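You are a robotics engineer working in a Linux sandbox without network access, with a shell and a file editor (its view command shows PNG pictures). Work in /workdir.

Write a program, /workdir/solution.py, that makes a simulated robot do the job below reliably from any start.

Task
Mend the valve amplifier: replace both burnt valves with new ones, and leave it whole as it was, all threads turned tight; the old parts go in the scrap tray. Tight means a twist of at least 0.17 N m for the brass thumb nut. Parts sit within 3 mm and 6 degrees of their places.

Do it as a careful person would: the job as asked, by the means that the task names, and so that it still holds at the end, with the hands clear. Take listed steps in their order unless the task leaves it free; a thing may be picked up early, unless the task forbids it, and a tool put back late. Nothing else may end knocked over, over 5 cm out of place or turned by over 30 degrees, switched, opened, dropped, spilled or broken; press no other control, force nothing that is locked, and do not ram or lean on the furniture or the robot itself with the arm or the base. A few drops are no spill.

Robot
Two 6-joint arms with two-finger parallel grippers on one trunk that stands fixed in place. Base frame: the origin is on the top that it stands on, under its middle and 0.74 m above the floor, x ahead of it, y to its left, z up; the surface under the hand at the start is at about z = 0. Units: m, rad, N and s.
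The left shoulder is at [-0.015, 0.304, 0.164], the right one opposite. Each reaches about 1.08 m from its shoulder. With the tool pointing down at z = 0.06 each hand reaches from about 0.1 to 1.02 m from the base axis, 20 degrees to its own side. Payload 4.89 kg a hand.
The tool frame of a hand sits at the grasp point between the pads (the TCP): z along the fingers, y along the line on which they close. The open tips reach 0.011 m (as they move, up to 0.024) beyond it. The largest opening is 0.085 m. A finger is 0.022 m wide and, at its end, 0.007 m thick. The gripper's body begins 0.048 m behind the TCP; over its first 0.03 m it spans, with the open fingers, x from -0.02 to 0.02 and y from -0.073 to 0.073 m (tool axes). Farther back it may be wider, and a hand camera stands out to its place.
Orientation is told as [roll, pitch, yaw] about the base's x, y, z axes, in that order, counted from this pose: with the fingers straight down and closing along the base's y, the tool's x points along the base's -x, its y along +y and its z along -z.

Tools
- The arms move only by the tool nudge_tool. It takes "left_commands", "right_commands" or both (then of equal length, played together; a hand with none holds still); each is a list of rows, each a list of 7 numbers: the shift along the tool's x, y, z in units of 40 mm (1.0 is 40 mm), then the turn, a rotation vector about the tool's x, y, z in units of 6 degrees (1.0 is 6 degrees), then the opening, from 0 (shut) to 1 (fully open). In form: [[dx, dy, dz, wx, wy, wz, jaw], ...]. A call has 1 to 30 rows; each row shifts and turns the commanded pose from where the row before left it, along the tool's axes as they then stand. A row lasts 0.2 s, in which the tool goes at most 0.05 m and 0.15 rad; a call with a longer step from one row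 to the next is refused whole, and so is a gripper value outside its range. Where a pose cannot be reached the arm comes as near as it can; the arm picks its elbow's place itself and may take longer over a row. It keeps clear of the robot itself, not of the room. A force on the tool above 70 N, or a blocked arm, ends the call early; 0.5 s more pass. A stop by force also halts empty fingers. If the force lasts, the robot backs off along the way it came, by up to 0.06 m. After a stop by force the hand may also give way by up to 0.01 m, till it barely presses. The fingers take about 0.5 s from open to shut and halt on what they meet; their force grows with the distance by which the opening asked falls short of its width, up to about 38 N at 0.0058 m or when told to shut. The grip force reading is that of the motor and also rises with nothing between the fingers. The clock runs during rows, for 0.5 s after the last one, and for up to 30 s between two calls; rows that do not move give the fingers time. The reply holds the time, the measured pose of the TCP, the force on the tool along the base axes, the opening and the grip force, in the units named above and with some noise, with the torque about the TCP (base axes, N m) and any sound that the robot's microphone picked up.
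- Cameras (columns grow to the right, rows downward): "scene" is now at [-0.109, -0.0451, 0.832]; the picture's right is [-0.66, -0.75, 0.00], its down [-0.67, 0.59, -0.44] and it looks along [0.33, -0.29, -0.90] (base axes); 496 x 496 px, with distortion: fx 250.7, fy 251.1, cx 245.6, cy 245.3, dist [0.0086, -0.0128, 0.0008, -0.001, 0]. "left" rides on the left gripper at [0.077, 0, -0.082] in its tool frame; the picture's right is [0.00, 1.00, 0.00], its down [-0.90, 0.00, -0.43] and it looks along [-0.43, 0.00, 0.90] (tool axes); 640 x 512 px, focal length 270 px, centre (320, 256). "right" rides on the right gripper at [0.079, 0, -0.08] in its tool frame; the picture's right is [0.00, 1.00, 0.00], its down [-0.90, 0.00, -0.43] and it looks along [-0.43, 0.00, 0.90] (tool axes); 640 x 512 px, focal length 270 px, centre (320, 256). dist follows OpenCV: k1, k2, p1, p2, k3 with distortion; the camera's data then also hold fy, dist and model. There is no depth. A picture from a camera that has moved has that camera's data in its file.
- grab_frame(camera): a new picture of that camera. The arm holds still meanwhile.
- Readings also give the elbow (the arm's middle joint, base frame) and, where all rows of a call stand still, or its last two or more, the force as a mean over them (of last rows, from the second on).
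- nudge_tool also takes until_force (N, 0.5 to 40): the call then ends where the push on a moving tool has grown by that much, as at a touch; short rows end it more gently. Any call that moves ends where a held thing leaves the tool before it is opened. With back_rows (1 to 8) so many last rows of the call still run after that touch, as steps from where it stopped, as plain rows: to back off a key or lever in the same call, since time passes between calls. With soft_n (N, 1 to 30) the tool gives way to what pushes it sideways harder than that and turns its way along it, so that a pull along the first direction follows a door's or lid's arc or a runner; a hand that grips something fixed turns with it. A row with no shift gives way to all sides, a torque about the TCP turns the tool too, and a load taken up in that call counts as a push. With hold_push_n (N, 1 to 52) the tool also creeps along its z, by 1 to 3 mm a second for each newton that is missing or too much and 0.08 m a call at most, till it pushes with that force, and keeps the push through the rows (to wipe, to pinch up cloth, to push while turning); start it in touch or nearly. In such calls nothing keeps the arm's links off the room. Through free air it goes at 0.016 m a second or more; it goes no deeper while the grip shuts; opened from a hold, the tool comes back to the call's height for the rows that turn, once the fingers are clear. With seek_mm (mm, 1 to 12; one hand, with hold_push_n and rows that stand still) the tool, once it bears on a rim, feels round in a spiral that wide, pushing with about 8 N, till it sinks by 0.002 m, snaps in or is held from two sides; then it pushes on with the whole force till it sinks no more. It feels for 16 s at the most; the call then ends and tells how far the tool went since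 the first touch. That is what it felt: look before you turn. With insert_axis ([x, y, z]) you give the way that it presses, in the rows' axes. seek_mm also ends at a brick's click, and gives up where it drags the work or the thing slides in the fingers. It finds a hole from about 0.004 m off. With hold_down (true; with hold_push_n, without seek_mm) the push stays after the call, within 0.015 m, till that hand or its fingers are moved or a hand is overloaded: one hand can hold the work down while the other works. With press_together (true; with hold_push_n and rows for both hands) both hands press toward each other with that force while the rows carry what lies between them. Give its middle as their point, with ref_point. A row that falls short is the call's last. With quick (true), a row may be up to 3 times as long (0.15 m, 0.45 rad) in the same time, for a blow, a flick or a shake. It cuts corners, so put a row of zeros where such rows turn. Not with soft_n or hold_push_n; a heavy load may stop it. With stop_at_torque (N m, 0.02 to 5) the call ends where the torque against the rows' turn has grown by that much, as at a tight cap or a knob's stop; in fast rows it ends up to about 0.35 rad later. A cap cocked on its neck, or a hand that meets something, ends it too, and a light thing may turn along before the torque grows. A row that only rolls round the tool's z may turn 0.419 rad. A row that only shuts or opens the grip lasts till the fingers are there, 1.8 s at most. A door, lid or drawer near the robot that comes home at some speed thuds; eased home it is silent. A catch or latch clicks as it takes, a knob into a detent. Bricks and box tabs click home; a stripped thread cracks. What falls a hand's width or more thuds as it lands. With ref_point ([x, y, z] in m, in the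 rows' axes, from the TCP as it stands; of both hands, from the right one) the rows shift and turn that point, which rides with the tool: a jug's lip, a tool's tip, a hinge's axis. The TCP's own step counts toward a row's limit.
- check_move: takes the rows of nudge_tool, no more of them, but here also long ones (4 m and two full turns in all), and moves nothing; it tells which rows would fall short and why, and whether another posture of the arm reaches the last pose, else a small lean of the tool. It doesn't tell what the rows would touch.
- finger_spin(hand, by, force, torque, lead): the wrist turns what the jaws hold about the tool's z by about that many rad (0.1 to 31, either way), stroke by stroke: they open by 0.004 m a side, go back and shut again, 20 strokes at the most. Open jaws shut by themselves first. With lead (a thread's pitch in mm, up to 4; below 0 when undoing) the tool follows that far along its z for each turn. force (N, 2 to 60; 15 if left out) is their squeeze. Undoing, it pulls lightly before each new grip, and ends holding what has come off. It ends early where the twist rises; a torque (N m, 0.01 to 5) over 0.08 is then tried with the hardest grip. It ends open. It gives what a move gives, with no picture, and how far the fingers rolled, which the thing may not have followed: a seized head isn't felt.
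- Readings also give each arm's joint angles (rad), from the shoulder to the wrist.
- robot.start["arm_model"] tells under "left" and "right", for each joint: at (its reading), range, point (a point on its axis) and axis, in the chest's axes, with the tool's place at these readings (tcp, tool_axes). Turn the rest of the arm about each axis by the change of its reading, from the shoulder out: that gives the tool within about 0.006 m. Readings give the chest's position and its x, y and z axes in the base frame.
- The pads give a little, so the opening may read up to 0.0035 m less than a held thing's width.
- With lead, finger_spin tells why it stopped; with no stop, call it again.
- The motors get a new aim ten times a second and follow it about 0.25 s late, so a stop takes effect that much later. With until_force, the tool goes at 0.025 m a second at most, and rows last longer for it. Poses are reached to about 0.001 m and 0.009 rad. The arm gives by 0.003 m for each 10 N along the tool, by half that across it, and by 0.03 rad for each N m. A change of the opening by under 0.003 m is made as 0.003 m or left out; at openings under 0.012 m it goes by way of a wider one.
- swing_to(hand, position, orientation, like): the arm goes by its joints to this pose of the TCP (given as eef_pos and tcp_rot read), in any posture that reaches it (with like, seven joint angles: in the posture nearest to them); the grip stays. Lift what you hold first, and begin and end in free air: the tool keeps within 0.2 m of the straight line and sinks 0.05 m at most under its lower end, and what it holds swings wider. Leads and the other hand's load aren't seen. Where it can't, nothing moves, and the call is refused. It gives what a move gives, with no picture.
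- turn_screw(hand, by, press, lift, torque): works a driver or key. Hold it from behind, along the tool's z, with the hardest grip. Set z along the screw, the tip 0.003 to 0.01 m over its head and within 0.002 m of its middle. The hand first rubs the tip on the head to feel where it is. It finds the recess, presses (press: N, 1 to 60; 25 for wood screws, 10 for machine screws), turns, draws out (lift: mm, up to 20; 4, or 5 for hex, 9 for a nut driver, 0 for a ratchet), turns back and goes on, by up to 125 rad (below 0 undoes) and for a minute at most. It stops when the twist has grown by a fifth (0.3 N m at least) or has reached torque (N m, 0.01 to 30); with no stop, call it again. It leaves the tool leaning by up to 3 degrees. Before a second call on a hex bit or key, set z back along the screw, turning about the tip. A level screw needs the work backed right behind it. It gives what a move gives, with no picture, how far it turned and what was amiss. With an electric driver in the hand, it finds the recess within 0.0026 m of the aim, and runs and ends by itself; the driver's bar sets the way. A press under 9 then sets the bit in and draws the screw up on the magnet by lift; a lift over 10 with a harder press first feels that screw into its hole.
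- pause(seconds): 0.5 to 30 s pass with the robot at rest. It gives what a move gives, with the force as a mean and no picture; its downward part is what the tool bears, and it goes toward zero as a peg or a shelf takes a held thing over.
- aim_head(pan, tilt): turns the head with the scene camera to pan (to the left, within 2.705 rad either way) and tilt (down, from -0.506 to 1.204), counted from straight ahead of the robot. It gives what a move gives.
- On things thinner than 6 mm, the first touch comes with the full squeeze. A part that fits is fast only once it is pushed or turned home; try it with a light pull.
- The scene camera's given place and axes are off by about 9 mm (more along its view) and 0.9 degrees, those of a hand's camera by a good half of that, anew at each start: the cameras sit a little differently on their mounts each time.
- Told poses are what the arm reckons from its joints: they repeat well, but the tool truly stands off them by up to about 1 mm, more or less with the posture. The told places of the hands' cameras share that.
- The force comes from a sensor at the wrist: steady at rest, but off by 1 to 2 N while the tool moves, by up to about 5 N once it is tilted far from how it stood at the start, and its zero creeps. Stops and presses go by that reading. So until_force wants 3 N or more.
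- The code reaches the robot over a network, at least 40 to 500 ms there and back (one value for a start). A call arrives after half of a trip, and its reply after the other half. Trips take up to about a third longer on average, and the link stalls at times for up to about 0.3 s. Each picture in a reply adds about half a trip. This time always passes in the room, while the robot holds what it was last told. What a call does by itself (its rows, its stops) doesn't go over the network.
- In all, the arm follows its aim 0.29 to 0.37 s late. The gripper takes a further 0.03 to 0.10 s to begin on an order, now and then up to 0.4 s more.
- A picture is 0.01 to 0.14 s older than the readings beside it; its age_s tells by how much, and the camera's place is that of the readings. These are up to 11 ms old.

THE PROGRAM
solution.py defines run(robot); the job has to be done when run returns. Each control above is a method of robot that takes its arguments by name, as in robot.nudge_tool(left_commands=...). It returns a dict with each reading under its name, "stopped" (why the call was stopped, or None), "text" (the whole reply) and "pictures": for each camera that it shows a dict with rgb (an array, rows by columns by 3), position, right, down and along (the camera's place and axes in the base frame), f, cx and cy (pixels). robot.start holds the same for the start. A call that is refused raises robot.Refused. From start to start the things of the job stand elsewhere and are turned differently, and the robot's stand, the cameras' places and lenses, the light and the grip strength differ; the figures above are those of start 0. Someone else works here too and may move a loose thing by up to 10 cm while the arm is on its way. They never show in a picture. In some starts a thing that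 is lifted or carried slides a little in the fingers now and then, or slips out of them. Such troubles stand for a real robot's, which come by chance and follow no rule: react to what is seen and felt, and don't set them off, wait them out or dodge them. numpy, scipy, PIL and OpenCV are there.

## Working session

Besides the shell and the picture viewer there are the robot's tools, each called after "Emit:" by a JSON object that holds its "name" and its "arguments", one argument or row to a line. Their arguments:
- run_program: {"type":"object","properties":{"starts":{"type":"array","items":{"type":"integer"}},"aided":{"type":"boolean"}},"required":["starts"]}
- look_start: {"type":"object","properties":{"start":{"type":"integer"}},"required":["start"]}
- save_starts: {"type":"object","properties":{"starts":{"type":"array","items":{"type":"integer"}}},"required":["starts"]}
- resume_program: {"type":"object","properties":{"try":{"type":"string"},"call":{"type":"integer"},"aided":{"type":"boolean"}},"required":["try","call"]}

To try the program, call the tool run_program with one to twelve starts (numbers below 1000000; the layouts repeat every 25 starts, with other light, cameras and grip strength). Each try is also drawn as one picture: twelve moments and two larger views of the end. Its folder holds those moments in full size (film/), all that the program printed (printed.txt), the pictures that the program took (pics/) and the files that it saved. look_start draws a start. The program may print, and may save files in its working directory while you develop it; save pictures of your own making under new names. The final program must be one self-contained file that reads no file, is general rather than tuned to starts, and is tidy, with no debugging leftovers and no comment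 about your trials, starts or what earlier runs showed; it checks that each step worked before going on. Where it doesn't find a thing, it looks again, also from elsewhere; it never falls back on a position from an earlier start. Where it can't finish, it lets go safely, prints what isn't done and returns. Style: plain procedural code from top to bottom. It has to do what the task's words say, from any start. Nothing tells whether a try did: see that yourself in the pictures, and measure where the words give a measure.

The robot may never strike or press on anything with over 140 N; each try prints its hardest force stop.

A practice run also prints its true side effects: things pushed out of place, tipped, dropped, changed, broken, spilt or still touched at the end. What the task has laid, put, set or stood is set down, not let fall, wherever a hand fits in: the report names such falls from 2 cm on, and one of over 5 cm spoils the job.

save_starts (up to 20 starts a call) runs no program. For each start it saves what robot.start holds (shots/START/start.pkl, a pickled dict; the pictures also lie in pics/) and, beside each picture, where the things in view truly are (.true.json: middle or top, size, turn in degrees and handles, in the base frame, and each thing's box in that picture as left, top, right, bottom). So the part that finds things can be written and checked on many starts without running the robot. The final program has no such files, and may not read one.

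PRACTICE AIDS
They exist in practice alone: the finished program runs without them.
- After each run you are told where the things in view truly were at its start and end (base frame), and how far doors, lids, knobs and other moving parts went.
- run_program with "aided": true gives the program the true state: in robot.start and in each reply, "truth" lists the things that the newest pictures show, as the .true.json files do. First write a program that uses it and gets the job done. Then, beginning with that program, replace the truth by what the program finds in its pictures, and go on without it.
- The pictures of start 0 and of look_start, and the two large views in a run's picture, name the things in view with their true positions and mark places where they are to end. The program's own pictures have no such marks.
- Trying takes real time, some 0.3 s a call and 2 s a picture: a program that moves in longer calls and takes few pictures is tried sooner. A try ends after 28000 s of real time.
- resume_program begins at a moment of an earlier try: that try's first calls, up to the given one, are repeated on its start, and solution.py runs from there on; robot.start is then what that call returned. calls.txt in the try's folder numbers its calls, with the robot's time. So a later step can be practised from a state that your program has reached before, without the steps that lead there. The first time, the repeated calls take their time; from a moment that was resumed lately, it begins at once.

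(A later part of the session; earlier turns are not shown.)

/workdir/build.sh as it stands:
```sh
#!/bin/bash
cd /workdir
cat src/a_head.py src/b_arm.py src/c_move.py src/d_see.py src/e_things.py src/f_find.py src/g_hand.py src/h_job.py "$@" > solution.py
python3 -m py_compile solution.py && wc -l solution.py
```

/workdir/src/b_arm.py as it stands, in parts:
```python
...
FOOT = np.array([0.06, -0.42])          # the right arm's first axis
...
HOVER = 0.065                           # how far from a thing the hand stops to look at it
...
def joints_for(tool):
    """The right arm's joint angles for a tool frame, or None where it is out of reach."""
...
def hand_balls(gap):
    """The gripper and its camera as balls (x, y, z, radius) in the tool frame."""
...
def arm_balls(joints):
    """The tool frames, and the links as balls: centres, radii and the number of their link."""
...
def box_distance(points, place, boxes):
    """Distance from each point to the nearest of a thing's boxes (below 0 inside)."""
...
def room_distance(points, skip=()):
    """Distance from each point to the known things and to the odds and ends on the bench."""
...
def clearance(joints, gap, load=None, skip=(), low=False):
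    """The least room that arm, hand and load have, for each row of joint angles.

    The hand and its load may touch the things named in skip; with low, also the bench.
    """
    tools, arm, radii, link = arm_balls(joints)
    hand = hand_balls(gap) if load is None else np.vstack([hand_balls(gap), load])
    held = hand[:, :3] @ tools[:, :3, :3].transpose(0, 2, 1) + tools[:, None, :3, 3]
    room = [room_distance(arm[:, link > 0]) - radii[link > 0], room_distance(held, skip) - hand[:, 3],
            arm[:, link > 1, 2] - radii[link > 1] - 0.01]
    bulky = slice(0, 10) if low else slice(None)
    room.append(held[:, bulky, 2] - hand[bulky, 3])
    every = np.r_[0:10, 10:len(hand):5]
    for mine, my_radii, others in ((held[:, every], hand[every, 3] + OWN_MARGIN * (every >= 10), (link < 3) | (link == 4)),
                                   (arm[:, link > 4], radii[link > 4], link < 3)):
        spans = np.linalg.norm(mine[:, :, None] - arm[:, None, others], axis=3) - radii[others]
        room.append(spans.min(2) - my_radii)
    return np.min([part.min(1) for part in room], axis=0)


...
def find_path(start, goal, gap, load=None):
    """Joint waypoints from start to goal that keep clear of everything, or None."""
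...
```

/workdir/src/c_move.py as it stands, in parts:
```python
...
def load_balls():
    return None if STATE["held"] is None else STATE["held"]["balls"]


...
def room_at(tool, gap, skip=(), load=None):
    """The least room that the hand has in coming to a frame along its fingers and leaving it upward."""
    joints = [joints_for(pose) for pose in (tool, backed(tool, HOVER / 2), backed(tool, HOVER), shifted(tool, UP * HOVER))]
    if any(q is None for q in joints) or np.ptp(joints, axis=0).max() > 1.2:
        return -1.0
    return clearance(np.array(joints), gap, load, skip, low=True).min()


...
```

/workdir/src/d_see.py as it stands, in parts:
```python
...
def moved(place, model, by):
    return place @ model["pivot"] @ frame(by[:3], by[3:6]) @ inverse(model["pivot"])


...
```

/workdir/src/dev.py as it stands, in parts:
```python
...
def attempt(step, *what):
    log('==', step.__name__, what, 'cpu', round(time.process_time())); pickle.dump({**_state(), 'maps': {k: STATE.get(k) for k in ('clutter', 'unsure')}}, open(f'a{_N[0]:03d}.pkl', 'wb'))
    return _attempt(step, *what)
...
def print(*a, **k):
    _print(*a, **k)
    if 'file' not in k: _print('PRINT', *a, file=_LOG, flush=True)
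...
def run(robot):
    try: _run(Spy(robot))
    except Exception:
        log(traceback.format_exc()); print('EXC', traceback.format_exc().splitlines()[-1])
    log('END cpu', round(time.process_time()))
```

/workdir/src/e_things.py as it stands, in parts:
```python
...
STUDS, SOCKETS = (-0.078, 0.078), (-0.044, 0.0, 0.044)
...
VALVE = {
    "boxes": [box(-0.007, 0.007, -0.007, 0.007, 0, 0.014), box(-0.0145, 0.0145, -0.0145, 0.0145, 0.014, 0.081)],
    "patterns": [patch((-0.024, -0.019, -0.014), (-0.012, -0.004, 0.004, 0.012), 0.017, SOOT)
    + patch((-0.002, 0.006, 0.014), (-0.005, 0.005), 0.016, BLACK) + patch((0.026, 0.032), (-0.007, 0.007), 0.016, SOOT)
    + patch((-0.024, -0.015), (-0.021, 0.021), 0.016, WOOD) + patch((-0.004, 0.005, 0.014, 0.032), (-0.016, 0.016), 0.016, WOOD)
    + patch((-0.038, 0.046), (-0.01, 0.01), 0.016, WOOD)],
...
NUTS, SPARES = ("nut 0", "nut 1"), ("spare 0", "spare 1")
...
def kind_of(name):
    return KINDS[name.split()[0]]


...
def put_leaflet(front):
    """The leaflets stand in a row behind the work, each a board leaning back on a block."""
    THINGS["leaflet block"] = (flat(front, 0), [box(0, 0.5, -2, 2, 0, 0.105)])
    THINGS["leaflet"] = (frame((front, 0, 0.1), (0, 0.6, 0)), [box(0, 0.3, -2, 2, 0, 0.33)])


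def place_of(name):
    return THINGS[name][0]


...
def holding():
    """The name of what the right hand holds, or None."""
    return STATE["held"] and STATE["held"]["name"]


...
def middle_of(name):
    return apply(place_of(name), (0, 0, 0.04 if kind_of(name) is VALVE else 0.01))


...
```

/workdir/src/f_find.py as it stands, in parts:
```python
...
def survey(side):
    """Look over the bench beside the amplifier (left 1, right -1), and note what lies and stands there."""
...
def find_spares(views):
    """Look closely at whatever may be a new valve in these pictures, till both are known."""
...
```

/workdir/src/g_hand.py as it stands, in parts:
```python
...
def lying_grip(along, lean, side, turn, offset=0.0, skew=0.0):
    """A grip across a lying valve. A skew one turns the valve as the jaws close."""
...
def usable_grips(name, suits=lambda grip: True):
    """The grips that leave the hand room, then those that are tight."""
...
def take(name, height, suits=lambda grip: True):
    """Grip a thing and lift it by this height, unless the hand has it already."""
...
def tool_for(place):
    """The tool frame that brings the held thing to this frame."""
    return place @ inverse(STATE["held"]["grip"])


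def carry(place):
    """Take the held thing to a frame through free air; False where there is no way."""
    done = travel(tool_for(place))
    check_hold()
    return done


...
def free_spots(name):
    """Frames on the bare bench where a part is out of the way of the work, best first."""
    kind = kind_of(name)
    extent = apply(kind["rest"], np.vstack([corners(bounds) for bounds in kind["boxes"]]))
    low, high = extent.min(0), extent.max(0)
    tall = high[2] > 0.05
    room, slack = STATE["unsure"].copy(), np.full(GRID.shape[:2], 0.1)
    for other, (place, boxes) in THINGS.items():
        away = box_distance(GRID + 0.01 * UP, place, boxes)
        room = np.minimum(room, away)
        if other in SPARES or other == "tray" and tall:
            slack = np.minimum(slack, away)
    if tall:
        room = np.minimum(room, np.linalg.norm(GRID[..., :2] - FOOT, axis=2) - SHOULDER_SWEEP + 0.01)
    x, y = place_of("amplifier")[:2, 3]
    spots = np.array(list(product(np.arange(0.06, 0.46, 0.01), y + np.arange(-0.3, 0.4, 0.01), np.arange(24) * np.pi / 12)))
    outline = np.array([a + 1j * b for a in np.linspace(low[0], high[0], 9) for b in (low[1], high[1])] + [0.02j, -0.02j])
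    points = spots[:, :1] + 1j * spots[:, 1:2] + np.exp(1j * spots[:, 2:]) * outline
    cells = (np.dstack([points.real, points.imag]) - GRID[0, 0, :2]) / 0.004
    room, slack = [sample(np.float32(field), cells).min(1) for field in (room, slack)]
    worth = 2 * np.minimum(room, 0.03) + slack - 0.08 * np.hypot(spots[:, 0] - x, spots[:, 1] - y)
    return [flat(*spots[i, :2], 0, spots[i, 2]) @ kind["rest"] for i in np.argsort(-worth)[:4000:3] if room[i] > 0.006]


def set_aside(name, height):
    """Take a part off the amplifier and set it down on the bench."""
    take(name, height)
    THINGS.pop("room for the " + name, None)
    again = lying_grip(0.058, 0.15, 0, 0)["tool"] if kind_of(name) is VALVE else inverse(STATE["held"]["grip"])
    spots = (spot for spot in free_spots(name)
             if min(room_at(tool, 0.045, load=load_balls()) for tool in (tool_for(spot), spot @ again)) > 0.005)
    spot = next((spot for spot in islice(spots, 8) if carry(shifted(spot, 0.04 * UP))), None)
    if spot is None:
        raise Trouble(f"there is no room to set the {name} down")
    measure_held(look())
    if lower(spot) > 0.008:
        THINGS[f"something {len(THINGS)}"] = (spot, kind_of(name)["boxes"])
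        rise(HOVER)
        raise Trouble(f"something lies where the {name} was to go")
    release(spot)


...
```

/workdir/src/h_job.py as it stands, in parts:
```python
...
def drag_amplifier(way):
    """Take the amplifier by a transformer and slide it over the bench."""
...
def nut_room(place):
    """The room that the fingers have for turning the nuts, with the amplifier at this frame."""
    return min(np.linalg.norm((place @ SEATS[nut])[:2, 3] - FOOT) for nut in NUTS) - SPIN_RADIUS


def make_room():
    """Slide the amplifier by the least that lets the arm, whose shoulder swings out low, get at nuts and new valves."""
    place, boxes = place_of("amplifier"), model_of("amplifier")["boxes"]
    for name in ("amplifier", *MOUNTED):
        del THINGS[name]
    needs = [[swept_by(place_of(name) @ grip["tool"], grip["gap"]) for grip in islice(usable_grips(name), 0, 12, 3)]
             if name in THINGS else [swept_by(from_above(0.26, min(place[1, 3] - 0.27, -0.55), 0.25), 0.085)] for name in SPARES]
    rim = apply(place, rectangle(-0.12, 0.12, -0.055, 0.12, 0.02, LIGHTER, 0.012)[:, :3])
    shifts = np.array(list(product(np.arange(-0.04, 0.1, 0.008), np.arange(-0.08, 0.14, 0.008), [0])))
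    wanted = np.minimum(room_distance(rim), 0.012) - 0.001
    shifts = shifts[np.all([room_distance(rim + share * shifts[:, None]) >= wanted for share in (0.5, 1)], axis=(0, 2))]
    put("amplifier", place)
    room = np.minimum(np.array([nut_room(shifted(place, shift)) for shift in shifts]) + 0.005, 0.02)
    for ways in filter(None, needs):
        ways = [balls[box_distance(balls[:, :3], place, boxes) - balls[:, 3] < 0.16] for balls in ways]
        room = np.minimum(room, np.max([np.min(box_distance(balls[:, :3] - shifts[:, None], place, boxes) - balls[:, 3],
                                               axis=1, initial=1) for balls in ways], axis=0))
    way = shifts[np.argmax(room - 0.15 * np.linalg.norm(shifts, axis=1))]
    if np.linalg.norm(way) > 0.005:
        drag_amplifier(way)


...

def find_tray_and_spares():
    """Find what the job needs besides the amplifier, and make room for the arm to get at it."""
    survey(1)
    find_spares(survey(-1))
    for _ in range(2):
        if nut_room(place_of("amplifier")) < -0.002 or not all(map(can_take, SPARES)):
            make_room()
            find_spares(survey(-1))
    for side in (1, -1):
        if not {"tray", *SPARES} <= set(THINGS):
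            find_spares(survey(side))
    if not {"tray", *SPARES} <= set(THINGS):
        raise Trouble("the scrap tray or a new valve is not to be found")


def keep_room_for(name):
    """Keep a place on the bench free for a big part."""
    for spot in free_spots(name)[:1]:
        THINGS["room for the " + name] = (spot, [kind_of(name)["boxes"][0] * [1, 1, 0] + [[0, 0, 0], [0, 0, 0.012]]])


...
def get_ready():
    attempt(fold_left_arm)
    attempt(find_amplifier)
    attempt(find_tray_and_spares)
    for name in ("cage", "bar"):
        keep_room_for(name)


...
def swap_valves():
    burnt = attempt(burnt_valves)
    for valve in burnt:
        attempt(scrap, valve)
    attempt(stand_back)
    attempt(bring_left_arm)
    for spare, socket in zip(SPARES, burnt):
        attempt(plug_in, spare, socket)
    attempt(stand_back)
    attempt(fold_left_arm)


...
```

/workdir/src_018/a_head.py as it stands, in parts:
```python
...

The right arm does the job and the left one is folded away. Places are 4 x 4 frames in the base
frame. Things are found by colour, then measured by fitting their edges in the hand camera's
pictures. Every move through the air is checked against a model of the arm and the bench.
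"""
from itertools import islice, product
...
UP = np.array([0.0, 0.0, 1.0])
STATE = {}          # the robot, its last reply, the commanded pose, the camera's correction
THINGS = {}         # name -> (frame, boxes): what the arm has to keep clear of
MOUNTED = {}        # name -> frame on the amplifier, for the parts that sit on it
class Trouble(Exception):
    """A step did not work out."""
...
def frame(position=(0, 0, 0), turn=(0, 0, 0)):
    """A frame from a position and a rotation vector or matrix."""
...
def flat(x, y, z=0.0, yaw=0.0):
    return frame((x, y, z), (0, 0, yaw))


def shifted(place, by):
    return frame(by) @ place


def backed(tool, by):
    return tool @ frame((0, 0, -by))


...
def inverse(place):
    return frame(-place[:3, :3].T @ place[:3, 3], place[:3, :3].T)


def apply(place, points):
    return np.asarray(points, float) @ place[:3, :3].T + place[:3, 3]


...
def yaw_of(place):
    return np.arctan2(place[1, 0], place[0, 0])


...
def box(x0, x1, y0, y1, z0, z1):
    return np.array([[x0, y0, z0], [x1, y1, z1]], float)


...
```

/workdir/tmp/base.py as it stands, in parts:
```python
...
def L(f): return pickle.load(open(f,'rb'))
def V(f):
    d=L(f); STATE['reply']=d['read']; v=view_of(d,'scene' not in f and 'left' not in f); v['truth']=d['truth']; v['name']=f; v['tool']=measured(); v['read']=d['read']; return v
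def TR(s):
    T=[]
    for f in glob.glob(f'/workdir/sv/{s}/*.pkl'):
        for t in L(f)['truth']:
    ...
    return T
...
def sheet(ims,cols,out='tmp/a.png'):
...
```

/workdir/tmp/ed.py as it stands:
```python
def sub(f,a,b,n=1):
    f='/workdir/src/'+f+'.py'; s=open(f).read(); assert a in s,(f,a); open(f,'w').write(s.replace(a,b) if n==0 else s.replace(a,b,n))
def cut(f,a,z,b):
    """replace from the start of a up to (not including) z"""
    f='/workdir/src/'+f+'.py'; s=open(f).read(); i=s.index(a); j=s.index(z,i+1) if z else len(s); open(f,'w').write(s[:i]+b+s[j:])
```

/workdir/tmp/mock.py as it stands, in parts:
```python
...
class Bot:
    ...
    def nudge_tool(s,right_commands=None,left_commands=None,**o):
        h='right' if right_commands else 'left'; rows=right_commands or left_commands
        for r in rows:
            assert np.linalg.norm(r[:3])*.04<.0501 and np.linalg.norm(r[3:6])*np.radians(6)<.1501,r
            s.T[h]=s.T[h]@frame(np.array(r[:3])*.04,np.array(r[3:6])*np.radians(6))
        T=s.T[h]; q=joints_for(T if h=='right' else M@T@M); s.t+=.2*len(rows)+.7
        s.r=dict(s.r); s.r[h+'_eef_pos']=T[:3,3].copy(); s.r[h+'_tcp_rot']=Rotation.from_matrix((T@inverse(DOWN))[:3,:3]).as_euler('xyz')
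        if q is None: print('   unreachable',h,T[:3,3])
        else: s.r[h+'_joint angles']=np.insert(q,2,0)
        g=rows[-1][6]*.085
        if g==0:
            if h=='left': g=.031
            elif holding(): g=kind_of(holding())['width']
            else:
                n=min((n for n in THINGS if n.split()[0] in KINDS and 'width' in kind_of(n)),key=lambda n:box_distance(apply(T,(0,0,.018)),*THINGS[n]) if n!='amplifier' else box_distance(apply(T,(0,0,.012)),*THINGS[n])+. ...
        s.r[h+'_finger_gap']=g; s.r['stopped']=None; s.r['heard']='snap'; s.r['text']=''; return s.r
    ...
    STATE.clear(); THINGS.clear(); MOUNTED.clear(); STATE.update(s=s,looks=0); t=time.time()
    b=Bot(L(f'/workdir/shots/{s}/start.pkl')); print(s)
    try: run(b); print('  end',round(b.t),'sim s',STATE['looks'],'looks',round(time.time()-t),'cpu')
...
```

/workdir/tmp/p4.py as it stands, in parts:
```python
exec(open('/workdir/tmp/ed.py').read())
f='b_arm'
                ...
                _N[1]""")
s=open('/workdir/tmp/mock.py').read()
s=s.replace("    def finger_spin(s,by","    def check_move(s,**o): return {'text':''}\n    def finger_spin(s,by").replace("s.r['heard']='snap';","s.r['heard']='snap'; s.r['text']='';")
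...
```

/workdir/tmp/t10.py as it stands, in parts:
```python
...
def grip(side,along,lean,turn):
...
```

View /workdir/tmp/a.png

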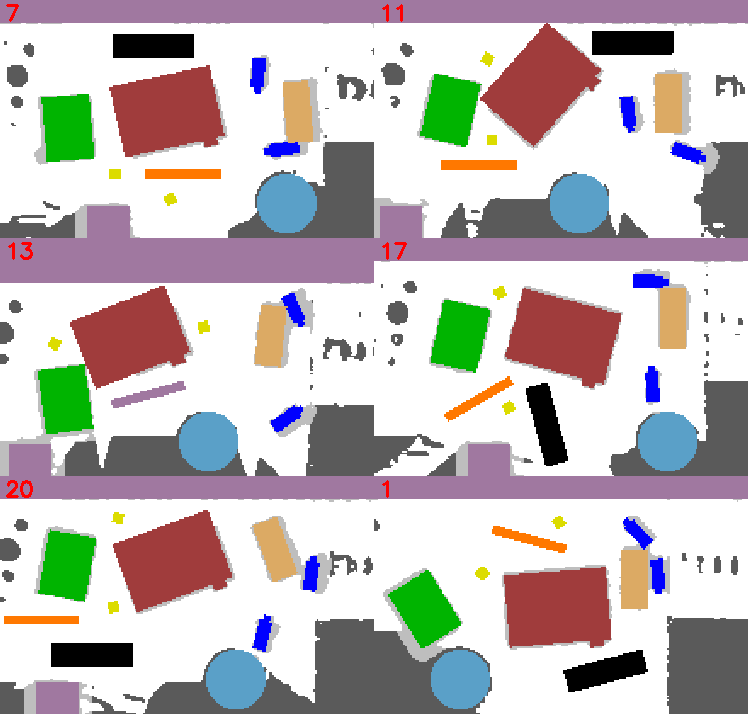

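```bash
cd /workdir && cat > tmp/t39.py <<'E'
__name__='x'; exec(open('/workdir/tmp/mock.py').read())
def why(joints,gap,load=None,skip=()):
    tools, arm, radii, link = arm_balls(joints); hand=hand_balls(gap) if load is None else np.vstack([hand_balls(gap),load])
    held=apply(tools[0],hand[:,:3]); out=[]
    for n,(p,b) in THINGS.items():
        d=box_distance(arm[0,link>0],p,b)-radii[link>0]; out.append((round(float(d.min()),4),n,'link%d'%link[link>0][d.argmin()]))
        if n not in skip: d=box_distance(held,p,b)-hand[:,3]; out.append((round(float(d.min()),4),n,'hand%d'%d.argmin()))
    return round(float(clearance(joints,gap,load,skip,True)[0]),4),sorted(out)[:3]
def report():
    a=place_of('amplifier'); print('amp',a[:2,3],np.degrees(yaw_of(a)),'studs r',[np.linalg.norm(apply(a,(x,0,0))[:2]-FOOT) for x in STUDS])
    for n in SPARES:
        if n not in THINGS or n in MOUNTED: continue
        p=place_of(n); print(n,middle_of(n),'r',np.linalg.norm(middle_of(n)[:2]-FOOT))
        G=list(islice(usable_grips(n),40)); print('  usable',len(G),sum(g['handy'] for g in G))
        for g in G[:40:8]:
            q=joints_for(backed(p@g['tool'],HOVER)); print('   ',g['handy'],q,round(room_at(p@g['tool'],g['gap'],(n,)),4),why(q,g['gap'],skip=(n,)), find_path(joints_for(STATE['tool']),q,g['gap']) is not None)
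    q=joints_for(STATE['tool']); print('sweep',[(round(h,1),)+tuple(why(np.r_[h,0,.8,.8,1.57,0],.04)[1][0]) for h in np.arange(0,-2.1,-.3)])
_oa=open_amplifier
def open_amplifier(): report(); _oa(); report()
if len(sys.argv)>1:
  for s in map(int,sys.argv[1:]):
    STATE.clear(); THINGS.clear(); MOUNTED.clear(); STATE.update(s=s,looks=0); print(s); run(Bot(L(f'/workdir/shots/{s}/start.pkl')))
E
(OMP_NUM_THREADS=1 python3 tmp/t39.py 11 > tmp/m1.txt 2>&1 &); OMP_NUM_THREADS=1 python3 tmp/t39.py 13; sleep 20; cat tmp/m1.txt
```

```text
13
  can take [False, False]
  dragged [0.0257 0.1198] [False, False]
  dragged [0.0257 0.1198] [False, False]
amp [ 0.2732 -0.2476] -68.61958928386456 studs r [np.float64(0.3068730190543275), np.float64(0.26141460342615774)]
spare 0 [ 0.3681 -0.6225  0.0156] r 0.3686372643516042
  usable 40 0
    False [-1.2769 -0.0863  2.3199  1.9682  1.3098 -1.7343] 0.0031 (0.015, [(0.015, 'cage', 'link1'), (0.0292, 'valve 2', 'link1'), (0.0299, 'nut 1', 'link1')]) False
    False [-1.3444  0.0761  2.1872  1.76    1.2524 -2.2203] 0.0058 (0.0139, [(0.0139, 'cage', 'link1'), (0.0287, 'nut 1', 'link1'), (0.0312, 'valve 2', 'link1')]) False
    False [-0.7478 -0.1266  2.4716  2.4457  1.8539 -1.9179] 0.004 (0.0141, [(0.0141, 'leaflet block', 'hand100'), (0.0154, 'leaflet', 'hand100'), (0.0171, 'cage', 'link1')]) True
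    False [-1.4788 -0.0684  2.359   1.8756  1.1413 -2.7886] 0.0061 (0.0132, [(0.0132, 'cage', 'link1'), (0.0279, 'nut 1', 'link1'), (0.0308, 'bar', 'link1')]) False
    False [-1.5995 -0.4581  2.7124  2.1704  0.988   1.8235] 0.0033 (0.019, [(0.019, 'cage', 'link1'), (0.0345, 'nut 1', 'link1'), (0.0379, 'bar', 'link1')]) False
spare 1 [ 0.1166 -0.6069  0.0156] r 0.1952409876011394
  usable 40 0
    False [-1.6687 -0.4375  2.5564  1.8855  1.761   2.4697] 0.0157 (0.0273, [(0.0273, 'cage', 'link1'), (0.0425, 'nut 1', 'link1'), (0.0459, 'bar', 'link1')]) False
    False [-1.4555  0.0793  2.2854  1.6248  1.9091  2.7928] 0.0048 (0.0131, [(0.0131, 'cage', 'link1'), (0.0278, 'nut 1', 'link1'), (0.0306, 'bar', 'link1')]) False
    False [-1.3145  0.1193  2.2369  1.6124  1.9634 -0.0919] 0.011 (0.0146, [(0.0146, 'cage', 'link1'), (0.0297, 'nut 1', 'link1'), (0.0299, 'valve 2', 'link1')]) False
    False [-1.3294 -0.0863  2.3574  1.7984  1.9349  2.9375] 0.0114 (0.0142, [(0.0142, 'cage', 'link1'), (0.0291, 'nut 1', 'link1'), (0.0305, 'valve 2', 'link1')]) False
    False [-1.6919 -0.1348  2.3747  1.6847  1.7757 -0.7211] 0.0054 (0.0282, [(0.0306, 'cage', 'link1'), (0.0456, 'nut 1', 'link1'), (0.049, 'bar', 'link1')]) False
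sweep [(np.float64(0.0), 0.0938, 'cage', 'link1'), (np.float64(-0.3), 0.0526, 'cage', 'link1'), (np.float64(-0.6), 0.025, 'cage', 'link1'), (np.float64(-0.9), 0.0133, 'cage', 'link1'), (np.float64(-1.2), 0.0145, 'cage', 'link1'), (np.float64(-1.5), 0.0134, 'cage', 'link1'), (np.float64(-1.8), 0.0482, 'cage', 'link1'), (np.float64(-2.1), 0.0696, 'holder', 'link1')]
Stopped: there is no room to set the cage down. Not done: open amplifier, swap valves, close amplifier, slide amplifier back
```

```bash
cd /workdir && sleep 30; cat tmp/m1.txt | sed 's/np.float64//g'
```

```text
11
  can take [False, False]
  dragged [0.0307 0.0204] [True, False]
  dragged [0.0307 0.0204] [True, False]
amp [ 0.3169 -0.3545] -41.455429259226115 studs r [(0.2304195120460352), (0.31564977056338606)]
spare 0 [ 0.269  -0.5361  0.0156] r 0.23906675576720615
  usable 40 14
    True [-0.5048 -0.2219  2.4723  2.0809  1.947  -0.557 ] 0.0046 (0.0104, [(0.0104, 'cage', 'hand125'), (0.0199, 'cage', 'link1'), (0.0265, 'nut 1', 'hand1')]) True
    False [-0.4541 -0.0799  2.379   1.915   2.0278  2.7166] 0.0062 (0.0062, [(0.0062, 'cage', 'hand128'), (0.0205, 'nut 1', 'hand1'), (0.0241, 'bar', 'hand128')]) True
    False [-1.6648 -0.4813  2.608   1.6735  1.2476 -2.5636] 0.0033 (0.0137, [(0.0157, 'cage', 'link1'), (0.0332, 'valve 0', 'link1'), (0.0333, 'bar', 'link1')]) False
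    True [-0.5139 -0.2187  2.4712  2.0866  1.9485 -0.5667] 0.0029 (0.0128, [(0.0128, 'cage', 'hand125'), (0.0182, 'cage', 'link1'), (0.0252, 'nut 0', 'link1')]) True
    True [-0.4471 -0.0521  2.3528  1.9135  2.0252 -0.4178] 0.0017 (0.0017, [(0.0017, 'cage', 'hand125'), (0.02, 'bar', 'hand125'), (0.0228, 'nut 1', 'hand1')]) True
spare 1 [ 0.1776 -0.679   0.0156] r 0.2844466400926821
  usable 40 20
    True [-1.6134 -0.4782  2.609   2.1308  1.5708 -2.8351] 0.0096 (0.0096, [(0.0096, 'cage', 'link1'), (0.0272, 'bar', 'link1'), (0.0275, 'valve 0', 'link1')]) False
    True [-1.6348 -0.471   2.606   2.135   1.5708 -2.8566] 0.0121 (0.0121, [(0.0121, 'cage', 'link1'), (0.0297, 'bar', 'link1'), (0.0298, 'valve 0', 'link1')]) False
    True [-1.5913 -0.4847  2.6117  2.1269  1.5708 -2.813 ] 0.0058 (0.0071, [(0.0071, 'cage', 'link1'), (0.0247, 'bar', 'link1'), (0.0253, 'valve 0', 'link1')]) False
    True [-1.6134 -0.4782  2.609   2.1308  1.5708  0.3065] 0.0096 (0.0096, [(0.0096, 'cage', 'link1'), (0.0272, 'bar', 'link1'), (0.0275, 'valve 0', 'link1')]) False
    False [-1.7245 -0.1456  2.3557  1.9155  1.5134  0.1868] 0.0084 (0.0233, [(0.0233, 'cage', 'link1'), (0.0402, 'valve 1', 'link1'), (0.0408, 'bar', 'link1')]) False
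sweep [((0.0), 0.0932, 'cage', 'link1'), ((-0.3), 0.0537, 'cage', 'link1'), ((-0.6), 0.0019, 'cage', 'link1'), ((-0.9), -0.0176, 'cage', 'link1'), ((-1.2), -0.018, 'cage', 'link1'), ((-1.5), -0.0023, 'cage', 'link1'), ((-1.8), 0.0336, 'cage', 'link1'), ((-2.1), 0.06, 'spare 0', 'link1')]
amp [ 0.3169 -0.3545] -41.455429259226115 studs r [(0.2304195120460352), (0.31564977056338606)]
spare 0 [ 0.269  -0.5361  0.0156] r 0.23906675576720615
  usable 40 40
    True [-0.847  -0.3955  2.5519  2.0712  1.6944 -0.9653] 0.0052 (0.0052, [(0.0052, 'amplifier', 'link1'), (0.0121, 'valve 0', 'link1'), (0.0452, 'valve 1', 'link1')]) False
    True [-1.0472 -0.5896  2.6494  2.0598  1.5708 -1.1708] 0.0041 (0.0043, [(0.0043, 'amplifier', 'link1'), (0.0087, 'valve 0', 'link1'), (0.029, 'valve 1', 'link1')]) False
    True [-0.559   0.0027  2.2795  1.8382  1.9068 -0.6061] 0.0135 (0.0215, [(0.0215, 'cage', 'hand2'), (0.0262, 'amplifier', 'link1'), (0.0428, 'amplifier', 'hand11')]) True
    True [-1.1496 -0.4168  2.5245  1.897   1.5068  1.8616] 0.0066 (0.0066, [(0.0066, 'amplifier', 'link1'), (0.0077, 'valve 0', 'link1'), (0.0263, 'valve 1', 'link1')]) False
    True [-0.6631 -0.4671  2.6312  2.213   1.8319  2.3651] 0.0039 (0.0107, [(0.0107, 'amplifier', 'link1'), (0.0334, 'valve 0', 'link1'), (0.0395, 'amplifier', 'hand8')]) True
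spare 1 [ 0.1776 -0.679   0.0156] r 0.2844466400926821
  usable 40 40
    True [-1.6134 -0.4782  2.609   2.1308  1.5708 -2.8351] 0.011 (0.0275, [(0.0275, 'valve 0', 'link1'), (0.0306, 'valve 1', 'link1'), (0.0429, 'amplifier', 'link1')]) False
    True [-1.1222 -0.3783  2.6529  2.3754  1.9699 -2.4034] 0.0035 (0.0061, [(0.0061, 'amplifier', 'link1'), (0.0078, 'valve 0', 'link1'), (0.0262, 'valve 1', 'link1')]) False
    True [-1.6276 -0.4898  2.6137  2.1239  1.5708 -2.8493] 0.0136 (0.029, [(0.029, 'valve 0', 'link1'), (0.0314, 'valve 1', 'link1'), (0.0454, 'amplifier', 'link1')]) False
    True [-1.1325 -0.3917  2.6606  2.374   1.9688 -2.4145] 0.003 (0.0066, [(0.0066, 'amplifier', 'link1'), (0.0077, 'valve 0', 'link1'), (0.0262, 'valve 1', 'link1')]) False
    True [-1.5994 -0.4667  2.6042  2.1375  1.5708 -2.8211] 0.0089 (0.0261, [(0.0261, 'valve 0', 'link1'), (0.03, 'valve 1', 'link1'), (0.0404, 'amplifier', 'link1')]) False
sweep [((0.0), 0.0968, 'bar', 'link1'), ((-0.3), 0.0727, 'amplifier', 'link1'), ((-0.6), 0.0196, 'amplifier', 'link1'), ((-0.9), 0.0068, 'amplifier', 'link1'), ((-1.2), 0.0053, 'amplifier', 'link1'), ((-1.5), 0.0169, 'valve 0', 'link1'), ((-1.8), 0.0499, 'valve 1', 'link1'), ((-2.1), 0.06, 'spare 0', 'link1')]
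  grip spare 0 handy 0.04 room 0.0039
  slow plug_in ('spare 0', 'valve 0') 11
Stopped: the hand cannot get at the spare 1. Not done: swap valves, close amplifier, slide amplifier back
```

```bash
cd /workdir && cat > tmp/p5.py <<'E'
exec(open('/workdir/tmp/ed.py').read())
sub('b_arm','''    The hand and its load may touch the things named in skip; with low, also the bench.
''','''    The hand and its load may touch the things named in skip; with low, also the bench. On the way
    (not low) the shoulder's room counts threefold: it follows the first joint alone and cannot stray.
''')
sub('b_arm','''    room = [room_distance(arm[:, link > 0]) - radii[link > 0], room_distance(held, skip) - hand[:, 3],
            arm[:, link > 1, 2] - radii[link > 1] - 0.01]''','''    room = [(room_distance(arm[:, link == 1]) - radii[link == 1]) * (1 if low else 3),
            np.minimum(room_distance(arm[:, link > 1]), arm[:, link > 1, 2] - 0.01) - radii[link > 1],
            room_distance(held, skip) - hand[:, 3]]''')
E
python3 tmp/p5.py; cat > tmp/t40.py <<'E'
import sys; A=sys.argv[1:]; sys.argv=sys.argv[:1]
exec(open('/workdir/tmp/t39.py').read()); open_amplifier=_oa
_sa=set_aside
def set_aside(name,h):
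    if name=='cage':
        take(name,h); r=THINGS.pop("room for the cage",None); print('kept',r and r[0][:2,3])
        sp=free_spots(name); R=np.array([room_at(tool_for(s),0.045,load=load_balls()) for s in sp]); print(len(sp),(R>.005).sum())
        for s,r in list(zip(sp,R))[:400:40]:
            q=joints_for(tool_for(s)); print(s[:2,3],round(np.degrees(yaw_of(s))),round(r,4),None if q is None else why(q,.045,load_balls()))
    return _sa(name,h)
for s in map(int,A):
    STATE.clear(); THINGS.clear(); MOUNTED.clear(); STATE.update(s=s,looks=0); print(s); run(Bot(L(f'/workdir/shots/{s}/start.pkl')))
E
(OMP_NUM_THREADS=1 python3 tmp/mock.py 11 > tmp/m1.txt 2>&1 &); OMP_NUM_THREADS=1 python3 tmp/t40.py 13; sleep 25; cat tmp/m1.txt
```

```text
13
  can take [False, False]
  dragged [0.0257 0.1198] [True, True]
kept [0.38   0.0024]
6 0
[0.38   0.0024] -90 -0.014 (-0.014, [(0.0162, 'amplifier', 'hand358'), (0.0273, 'leaflet block', 'hand11'), (0.0291, 'leaflet', 'hand11')])
Stopped: there is no room to set the cage down. Not done: open amplifier, swap valves, close amplifier, slide amplifier back
```

```bash
cd /workdir && cat tmp/m1.txt; python3 -c "
exec(open('tmp/base.py').read())
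print([(t['name'],np.round(t['centre'],2).tolist()) for t in TR(13)])
fs=sorted(glob.glob('sv/13/sur*.pkl')); print(fs)
sheet([np.uint8(V(f)['rgb'][:,:,::-1]) for f in fs[:3]]+[cv2.resize(cv2.imread('tmp/plan_13.png'),None,fx=1.7,fy=1.7)],2)"
```

```text
[('valve amplifier', [0.27, -0.36, 0.09]), ('valve cage', [0.25, -0.37, 0.12]), ('valve', [0.37, -0.62, 0.02]), ('valve', [0.25, -0.37, 0.1]), ('valve', [0.12, -0.61, 0.02]), ('brass thumb nut', [0.22, -0.3, 0.16]), ('brass thumb nut', [0.28, -0.44, 0.16]), ('burnt valve', [0.23, -0.33, 0.1]), ('burnt valve', [0.26, -0.41, 0.1]), ('amplifier leaflet', [0.54, -0.32, 0.23]), ('valve holder', [0.31, -0.57, 0.01]), ('scrap tray', [0.16, -0.08, 0.02]), ('tape machine knob', [0.37, 0.04, 0.01]), ('reel platter', [0.31, 0.06, 0.01]), ('tape machine knob', [0.25, 0.06, 0.01])]
['sv/13/sur0.pkl']
```

View /workdir/tmp/a.png

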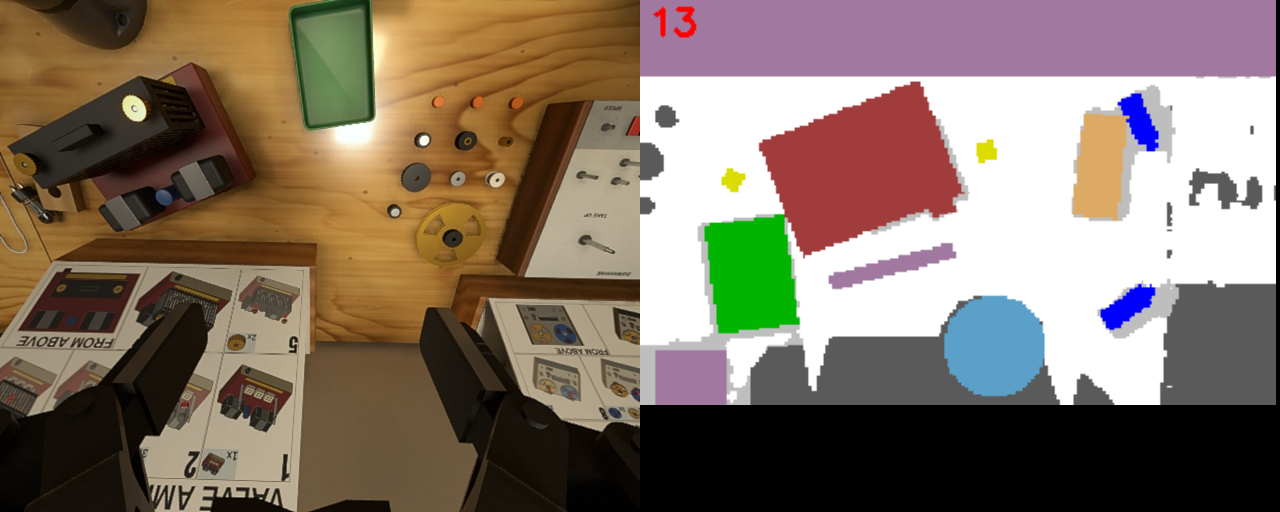

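```bash
cd /workdir && cat > tmp/p6.py <<'E'
exec(open('/workdir/tmp/ed.py').read())
sub('g_hand','''y + np.arange(-0.3, 0.4, 0.01), np.arange(24) * np.pi / 12)))
    outline = np.array([a + 1j * b for a in np.linspace(low[0], high[0], 9) for b in (low[1], high[1])] + [0.02j, -0.02j])''',
'''y + np.arange(-0.4, 0.45, 0.01), np.arange(24) * np.pi / 12)))
    outline = np.array([a + 1j * b for a in np.linspace(low[0], high[0], 12) for b in (low[1], 0, high[1])] + [0.02j, -0.02j])''')
sub('g_hand','''    return [flat(*spots[i, :2], 0, spots[i, 2]) @ kind["rest"] for i in np.argsort(-worth)[:4000:3] if room[i] > 0.006]
''','''    order = [i for i in np.argsort(-worth) if room[i] > 0.006]
    return [flat(*spots[i, :2], 0, spots[i, 2]) @ kind["rest"] for i in order[::len(order) // 3000 + 1]]


def suits_as_spot(spot):
    """Whether the hand has room to set the held thing down at a frame, and to take a valve up again the handy way."""
    if room_at(tool_for(spot), 0.045, load=load_balls()) < 0.005:
        return False
    return kind_of(holding()) is not VALVE or any(
        room_at(spot @ lying_grip(0.058, 0.15, 0, turn)["tool"], 0.045) > 0.008 for turn in (0, np.pi))
''')
sub('g_hand','''    again = lying_grip(0.058, 0.15, 0, 0)["tool"] if kind_of(name) is VALVE else inverse(STATE["held"]["grip"])
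    spots = (spot for spot in free_spots(name)
             if min(room_at(tool, 0.045, load=load_balls()) for tool in (tool_for(spot), spot @ again)) > 0.005)
    spot = next((spot for spot in islice(spots, 8) if carry(shifted(spot, 0.04 * UP))), None)
''','''    spots = islice(filter(suits_as_spot, free_spots(name)), 0, 40, 4)
    spot = next((spot for spot in spots if carry(shifted(spot, 0.04 * UP))), None)
''')
E
python3 tmp/p6.py; (OMP_NUM_THREADS=1 python3 tmp/mock.py 11 17 0 > tmp/m1.txt 2>&1 &); OMP_NUM_THREADS=1 python3 tmp/mock.py 13 20 7; sleep 15; cat tmp/m1.txt
```

```text
13
  can take [False, False]
  dragged [0.0257 0.1198] [True, True]
  grip spare 0 AWKWARD 0.043 room 0.0031
  grip spare 0 handy 0.04 room 0.0116
  grip spare 1 AWKWARD 0.043 room 0.0157
  grip spare 1 handy 0.04 room 0.0095
  slow plug_in ('spare 1', 'valve 2') 6
The amplifier is mended.
  end 515 sim s 44 looks 37 cpu
20
  can take [True, False]
  dragged [0.0474 0.019 ] [True, True]
  grip spare 0 handy 0.04 room 0.0063
  grip spare 1 AWKWARD 0.043 room 0.0118
  grip spare 1 handy 0.04 room 0.0102
The amplifier is mended.
  end 467 sim s 42 looks 20 cpu
7
  can take [True, False]
  dragged [0.0377 0.0377] [True, True]
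  grip spare 0 handy 0.04 room 0.0379
  grip spare 1 AWKWARD 0.043 room 0.0095
  grip spare 1 handy 0.04 room 0.014
  slow plug_in ('spare 1', 'valve 2') 7
The amplifier is mended.
  end 447 sim s 42 looks 20 cpu
```

```bash
cd /workdir && sleep 45; cat tmp/m1.txt; pgrep -af mock.py
```

```text
11
  can take [False, False]
  dragged [0.0307 0.0204] [True, False]
  dragged [0.0307 0.0204] [True, False]
  grip spare 0 handy 0.04 room 0.0039
  slow plug_in ('spare 0', 'valve 0') 14
Stopped: the hand cannot get at the spare 1. Not done: swap valves, close amplifier, slide amplifier back
  end 234 sim s 21 looks 61 cpu
17
  can take [True, True]
  grip spare 0 handy 0.04 room 0.0035
  grip spare 1 AWKWARD 0.043 room 0.0216
  grip spare 1 handy 0.04 room 0.0105
  slow plug_in ('spare 1', 'valve 2') 8
The amplifier is mended.
  end 427 sim s 38 looks 17 cpu
0
  can take [False, False]
  dragged [0.0442 0.0708] [True, True]
  grip spare 0 AWKWARD 0.04 room 0.0054
  grip spare 0 handy 0.04 room 0.0129
  grip spare 1 handy 0.04 room 0.0307
The amplifier is mended.
  end 449 sim s 42 looks 21 cpu
```

```bash
cd /workdir && cat > tmp/p7.py <<'E'
exec(open('/workdir/tmp/ed.py').read())
sub('h_job','''    shifts = np.array(list(product(np.arange(-0.04, 0.1, 0.008), np.arange(-0.08, 0.14, 0.008), [0])))
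    wanted = np.minimum(room_distance(rim), 0.012) - 0.001
    shifts = shifts[np.all([room_distance(rim + share * shifts[:, None]) >= wanted for share in (0.5, 1)], axis=(0, 2))]
''','''    shifts = np.array(list(product(np.arange(-0.04, 0.1, 0.004), np.arange(-0.08, 0.14, 0.004), [0])))
    wanted = np.minimum(room_distance(rim), 0.006) - 0.001
    shifts = shifts[np.all([room_distance(rim + share * shifts[:, None]) >= wanted for share in (0.5, 1)], axis=(0, 2))]
    cost = 0.15 * np.linalg.norm(shifts, axis=1) - 0.4 * np.minimum(room_distance(rim + shifts[:, None]).min(1), 0.014)
''')
sub('h_job','''    way = shifts[np.argmax(room - 0.15 * np.linalg.norm(shifts, axis=1))]
    if np.linalg.norm(way) > 0.005:''','''    way = shifts[np.argmax(room - cost)]
    if np.linalg.norm(way) > 0.005:''')
E
python3 tmp/p7.py; OMP_NUM_THREADS=1 python3 tmp/t39.py 11 | sed 's/np.float64//g' | grep -v '^    '
```

```text
11
  can take [False, False]
  dragged [0.0384 0.0288] [True, False]
  dragged [0.0384 0.0288] [True, False]
amp [ 0.3246 -0.3461] -41.455429259226115 studs r [(0.24136096109209995), (0.3238520695779808)]
spare 0 [ 0.269  -0.5361  0.0156] r 0.23906675576720615
  usable 40 30
spare 1 [ 0.1776 -0.679   0.0156] r 0.2844466400926821
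  usable 40 20
sweep [((0.0), 0.0824, 'room for the bar', 'link1'), ((-0.3), 0.0596, 'cage', 'link1'), ((-0.6), 0.0047, 'cage', 'link1'), ((-0.9), -0.0075, 'cage', 'link1'), ((-1.2), -0.0095, 'cage', 'link1'), ((-1.5), 0.0089, 'cage', 'link1'), ((-1.8), 0.045, 'cage', 'link1'), ((-2.1), 0.06, 'spare 0', 'link1')]
amp [ 0.3246 -0.3461] -41.455429259226115 studs r [(0.24136096109209995), (0.3238520695779808)]
spare 0 [ 0.269  -0.5361  0.0156] r 0.23906675576720615
  usable 40 40
spare 1 [ 0.1776 -0.679   0.0156] r 0.2844466400926821
  usable 40 40
sweep [((0.0), 0.0968, 'bar', 'link1'), ((-0.3), 0.0762, 'amplifier', 'link1'), ((-0.6), 0.0262, 'amplifier', 'link1'), ((-0.9), 0.0167, 'valve 0', 'link1'), ((-1.2), 0.0149, 'amplifier', 'link1'), ((-1.5), 0.0269, 'valve 0', 'link1'), ((-1.8), 0.0608, 'valve 1', 'link1'), ((-2.1), 0.06, 'spare 0', 'link1')]
  grip spare 0 handy 0.04 room 0.0164
  grip spare 1 handy 0.04 room 0.011
The amplifier is mended.
```

```bash
cd /workdir && cat > tmp/p8.py <<'E'
exec(open('/workdir/tmp/ed.py').read())
sub('e_things','''[box(0, 0.5, -2, 2, 0, 0.105)])''','''[box(0, 0.5, -2, 2, 0, 0.105), box(-0.006, 0.5, -2, 2, 0.08, 0.118)])''')
cut('h_job','def find_tray_and_spares','def keep_room_for','''def find_tray():
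    for side in (1, -1):
        survey(side)
        if "tray" in THINGS:
            return
    raise Trouble("the scrap tray is not to be found")


def clear_way_to_spares():
    """Look for the new valves, and make room for the arm to get at them."""
    find_spares(survey(-1))
    for _ in range(2):
        if (nut_room(place_of("amplifier")) < -0.002 or not all(map(can_take, SPARES))) and make_room():
            find_spares(survey(-1))


def find_missing_spares():
    """With the cage off, the arm gets to where it could not look before."""
    for side in (-1, 1):
        if not all(name in THINGS for name in SPARES):
            find_spares(survey(side))
    if not all(name in THINGS for name in SPARES):
        raise Trouble("a new valve is not to be found")


''')
sub('h_job','''    """Slide the amplifier by the least that lets the arm, whose shoulder swings out low, get at nuts and new valves."""''',
'''    """Slide the amplifier by the least that lets the arm, whose shoulder swings out low, get at nuts and new valves.

    Returns whether it was moved.
    """''')
sub('h_job','''    if np.linalg.norm(way) > 0.005:
        drag_amplifier(way)
''','''    if np.linalg.norm(way) < 0.005:
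        return False
    drag_amplifier(way)
    return True
''')
sub('h_job','''    attempt(find_tray_and_spares)
''','''    attempt(find_tray)
    attempt(clear_way_to_spares)
''')
sub('h_job','''    burnt = attempt(burnt_valves)
''','''    attempt(find_missing_spares)
    burnt = attempt(burnt_valves)
''')
sub('a_head','''The right arm does the job and the left one is folded away. Places are 4 x 4 frames in the base
frame. Things are found by colour, then measured by fitting their edges in the hand camera's
pictures. Every move through the air is checked against a model of the arm and the bench.
''','''The right arm does the job; the left one only holds a new valve while the right one changes its
grip. Places are 4 x 4 frames in the base frame. Things are found by colour, then measured by fitting
their edges in the hand camera's pictures. Every move through the air is checked against a model of
the arm and the bench.
''')
E
python3 tmp/p8.py; ./build.sh src/dev.py; OMP_NUM_THREADS=1 python3 tmp/mock.py 8
```

```text
1915 solution.py
8
  can take [False, True]
  dragged [-0.0214  0.1239] [True, True]
  grip spare 0 handy 0.04 room 0.0037
  grip spare 1 handy 0.04 room 0.0046
The amplifier is mended.
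  end 428 sim s 40 looks 19 cpu
```

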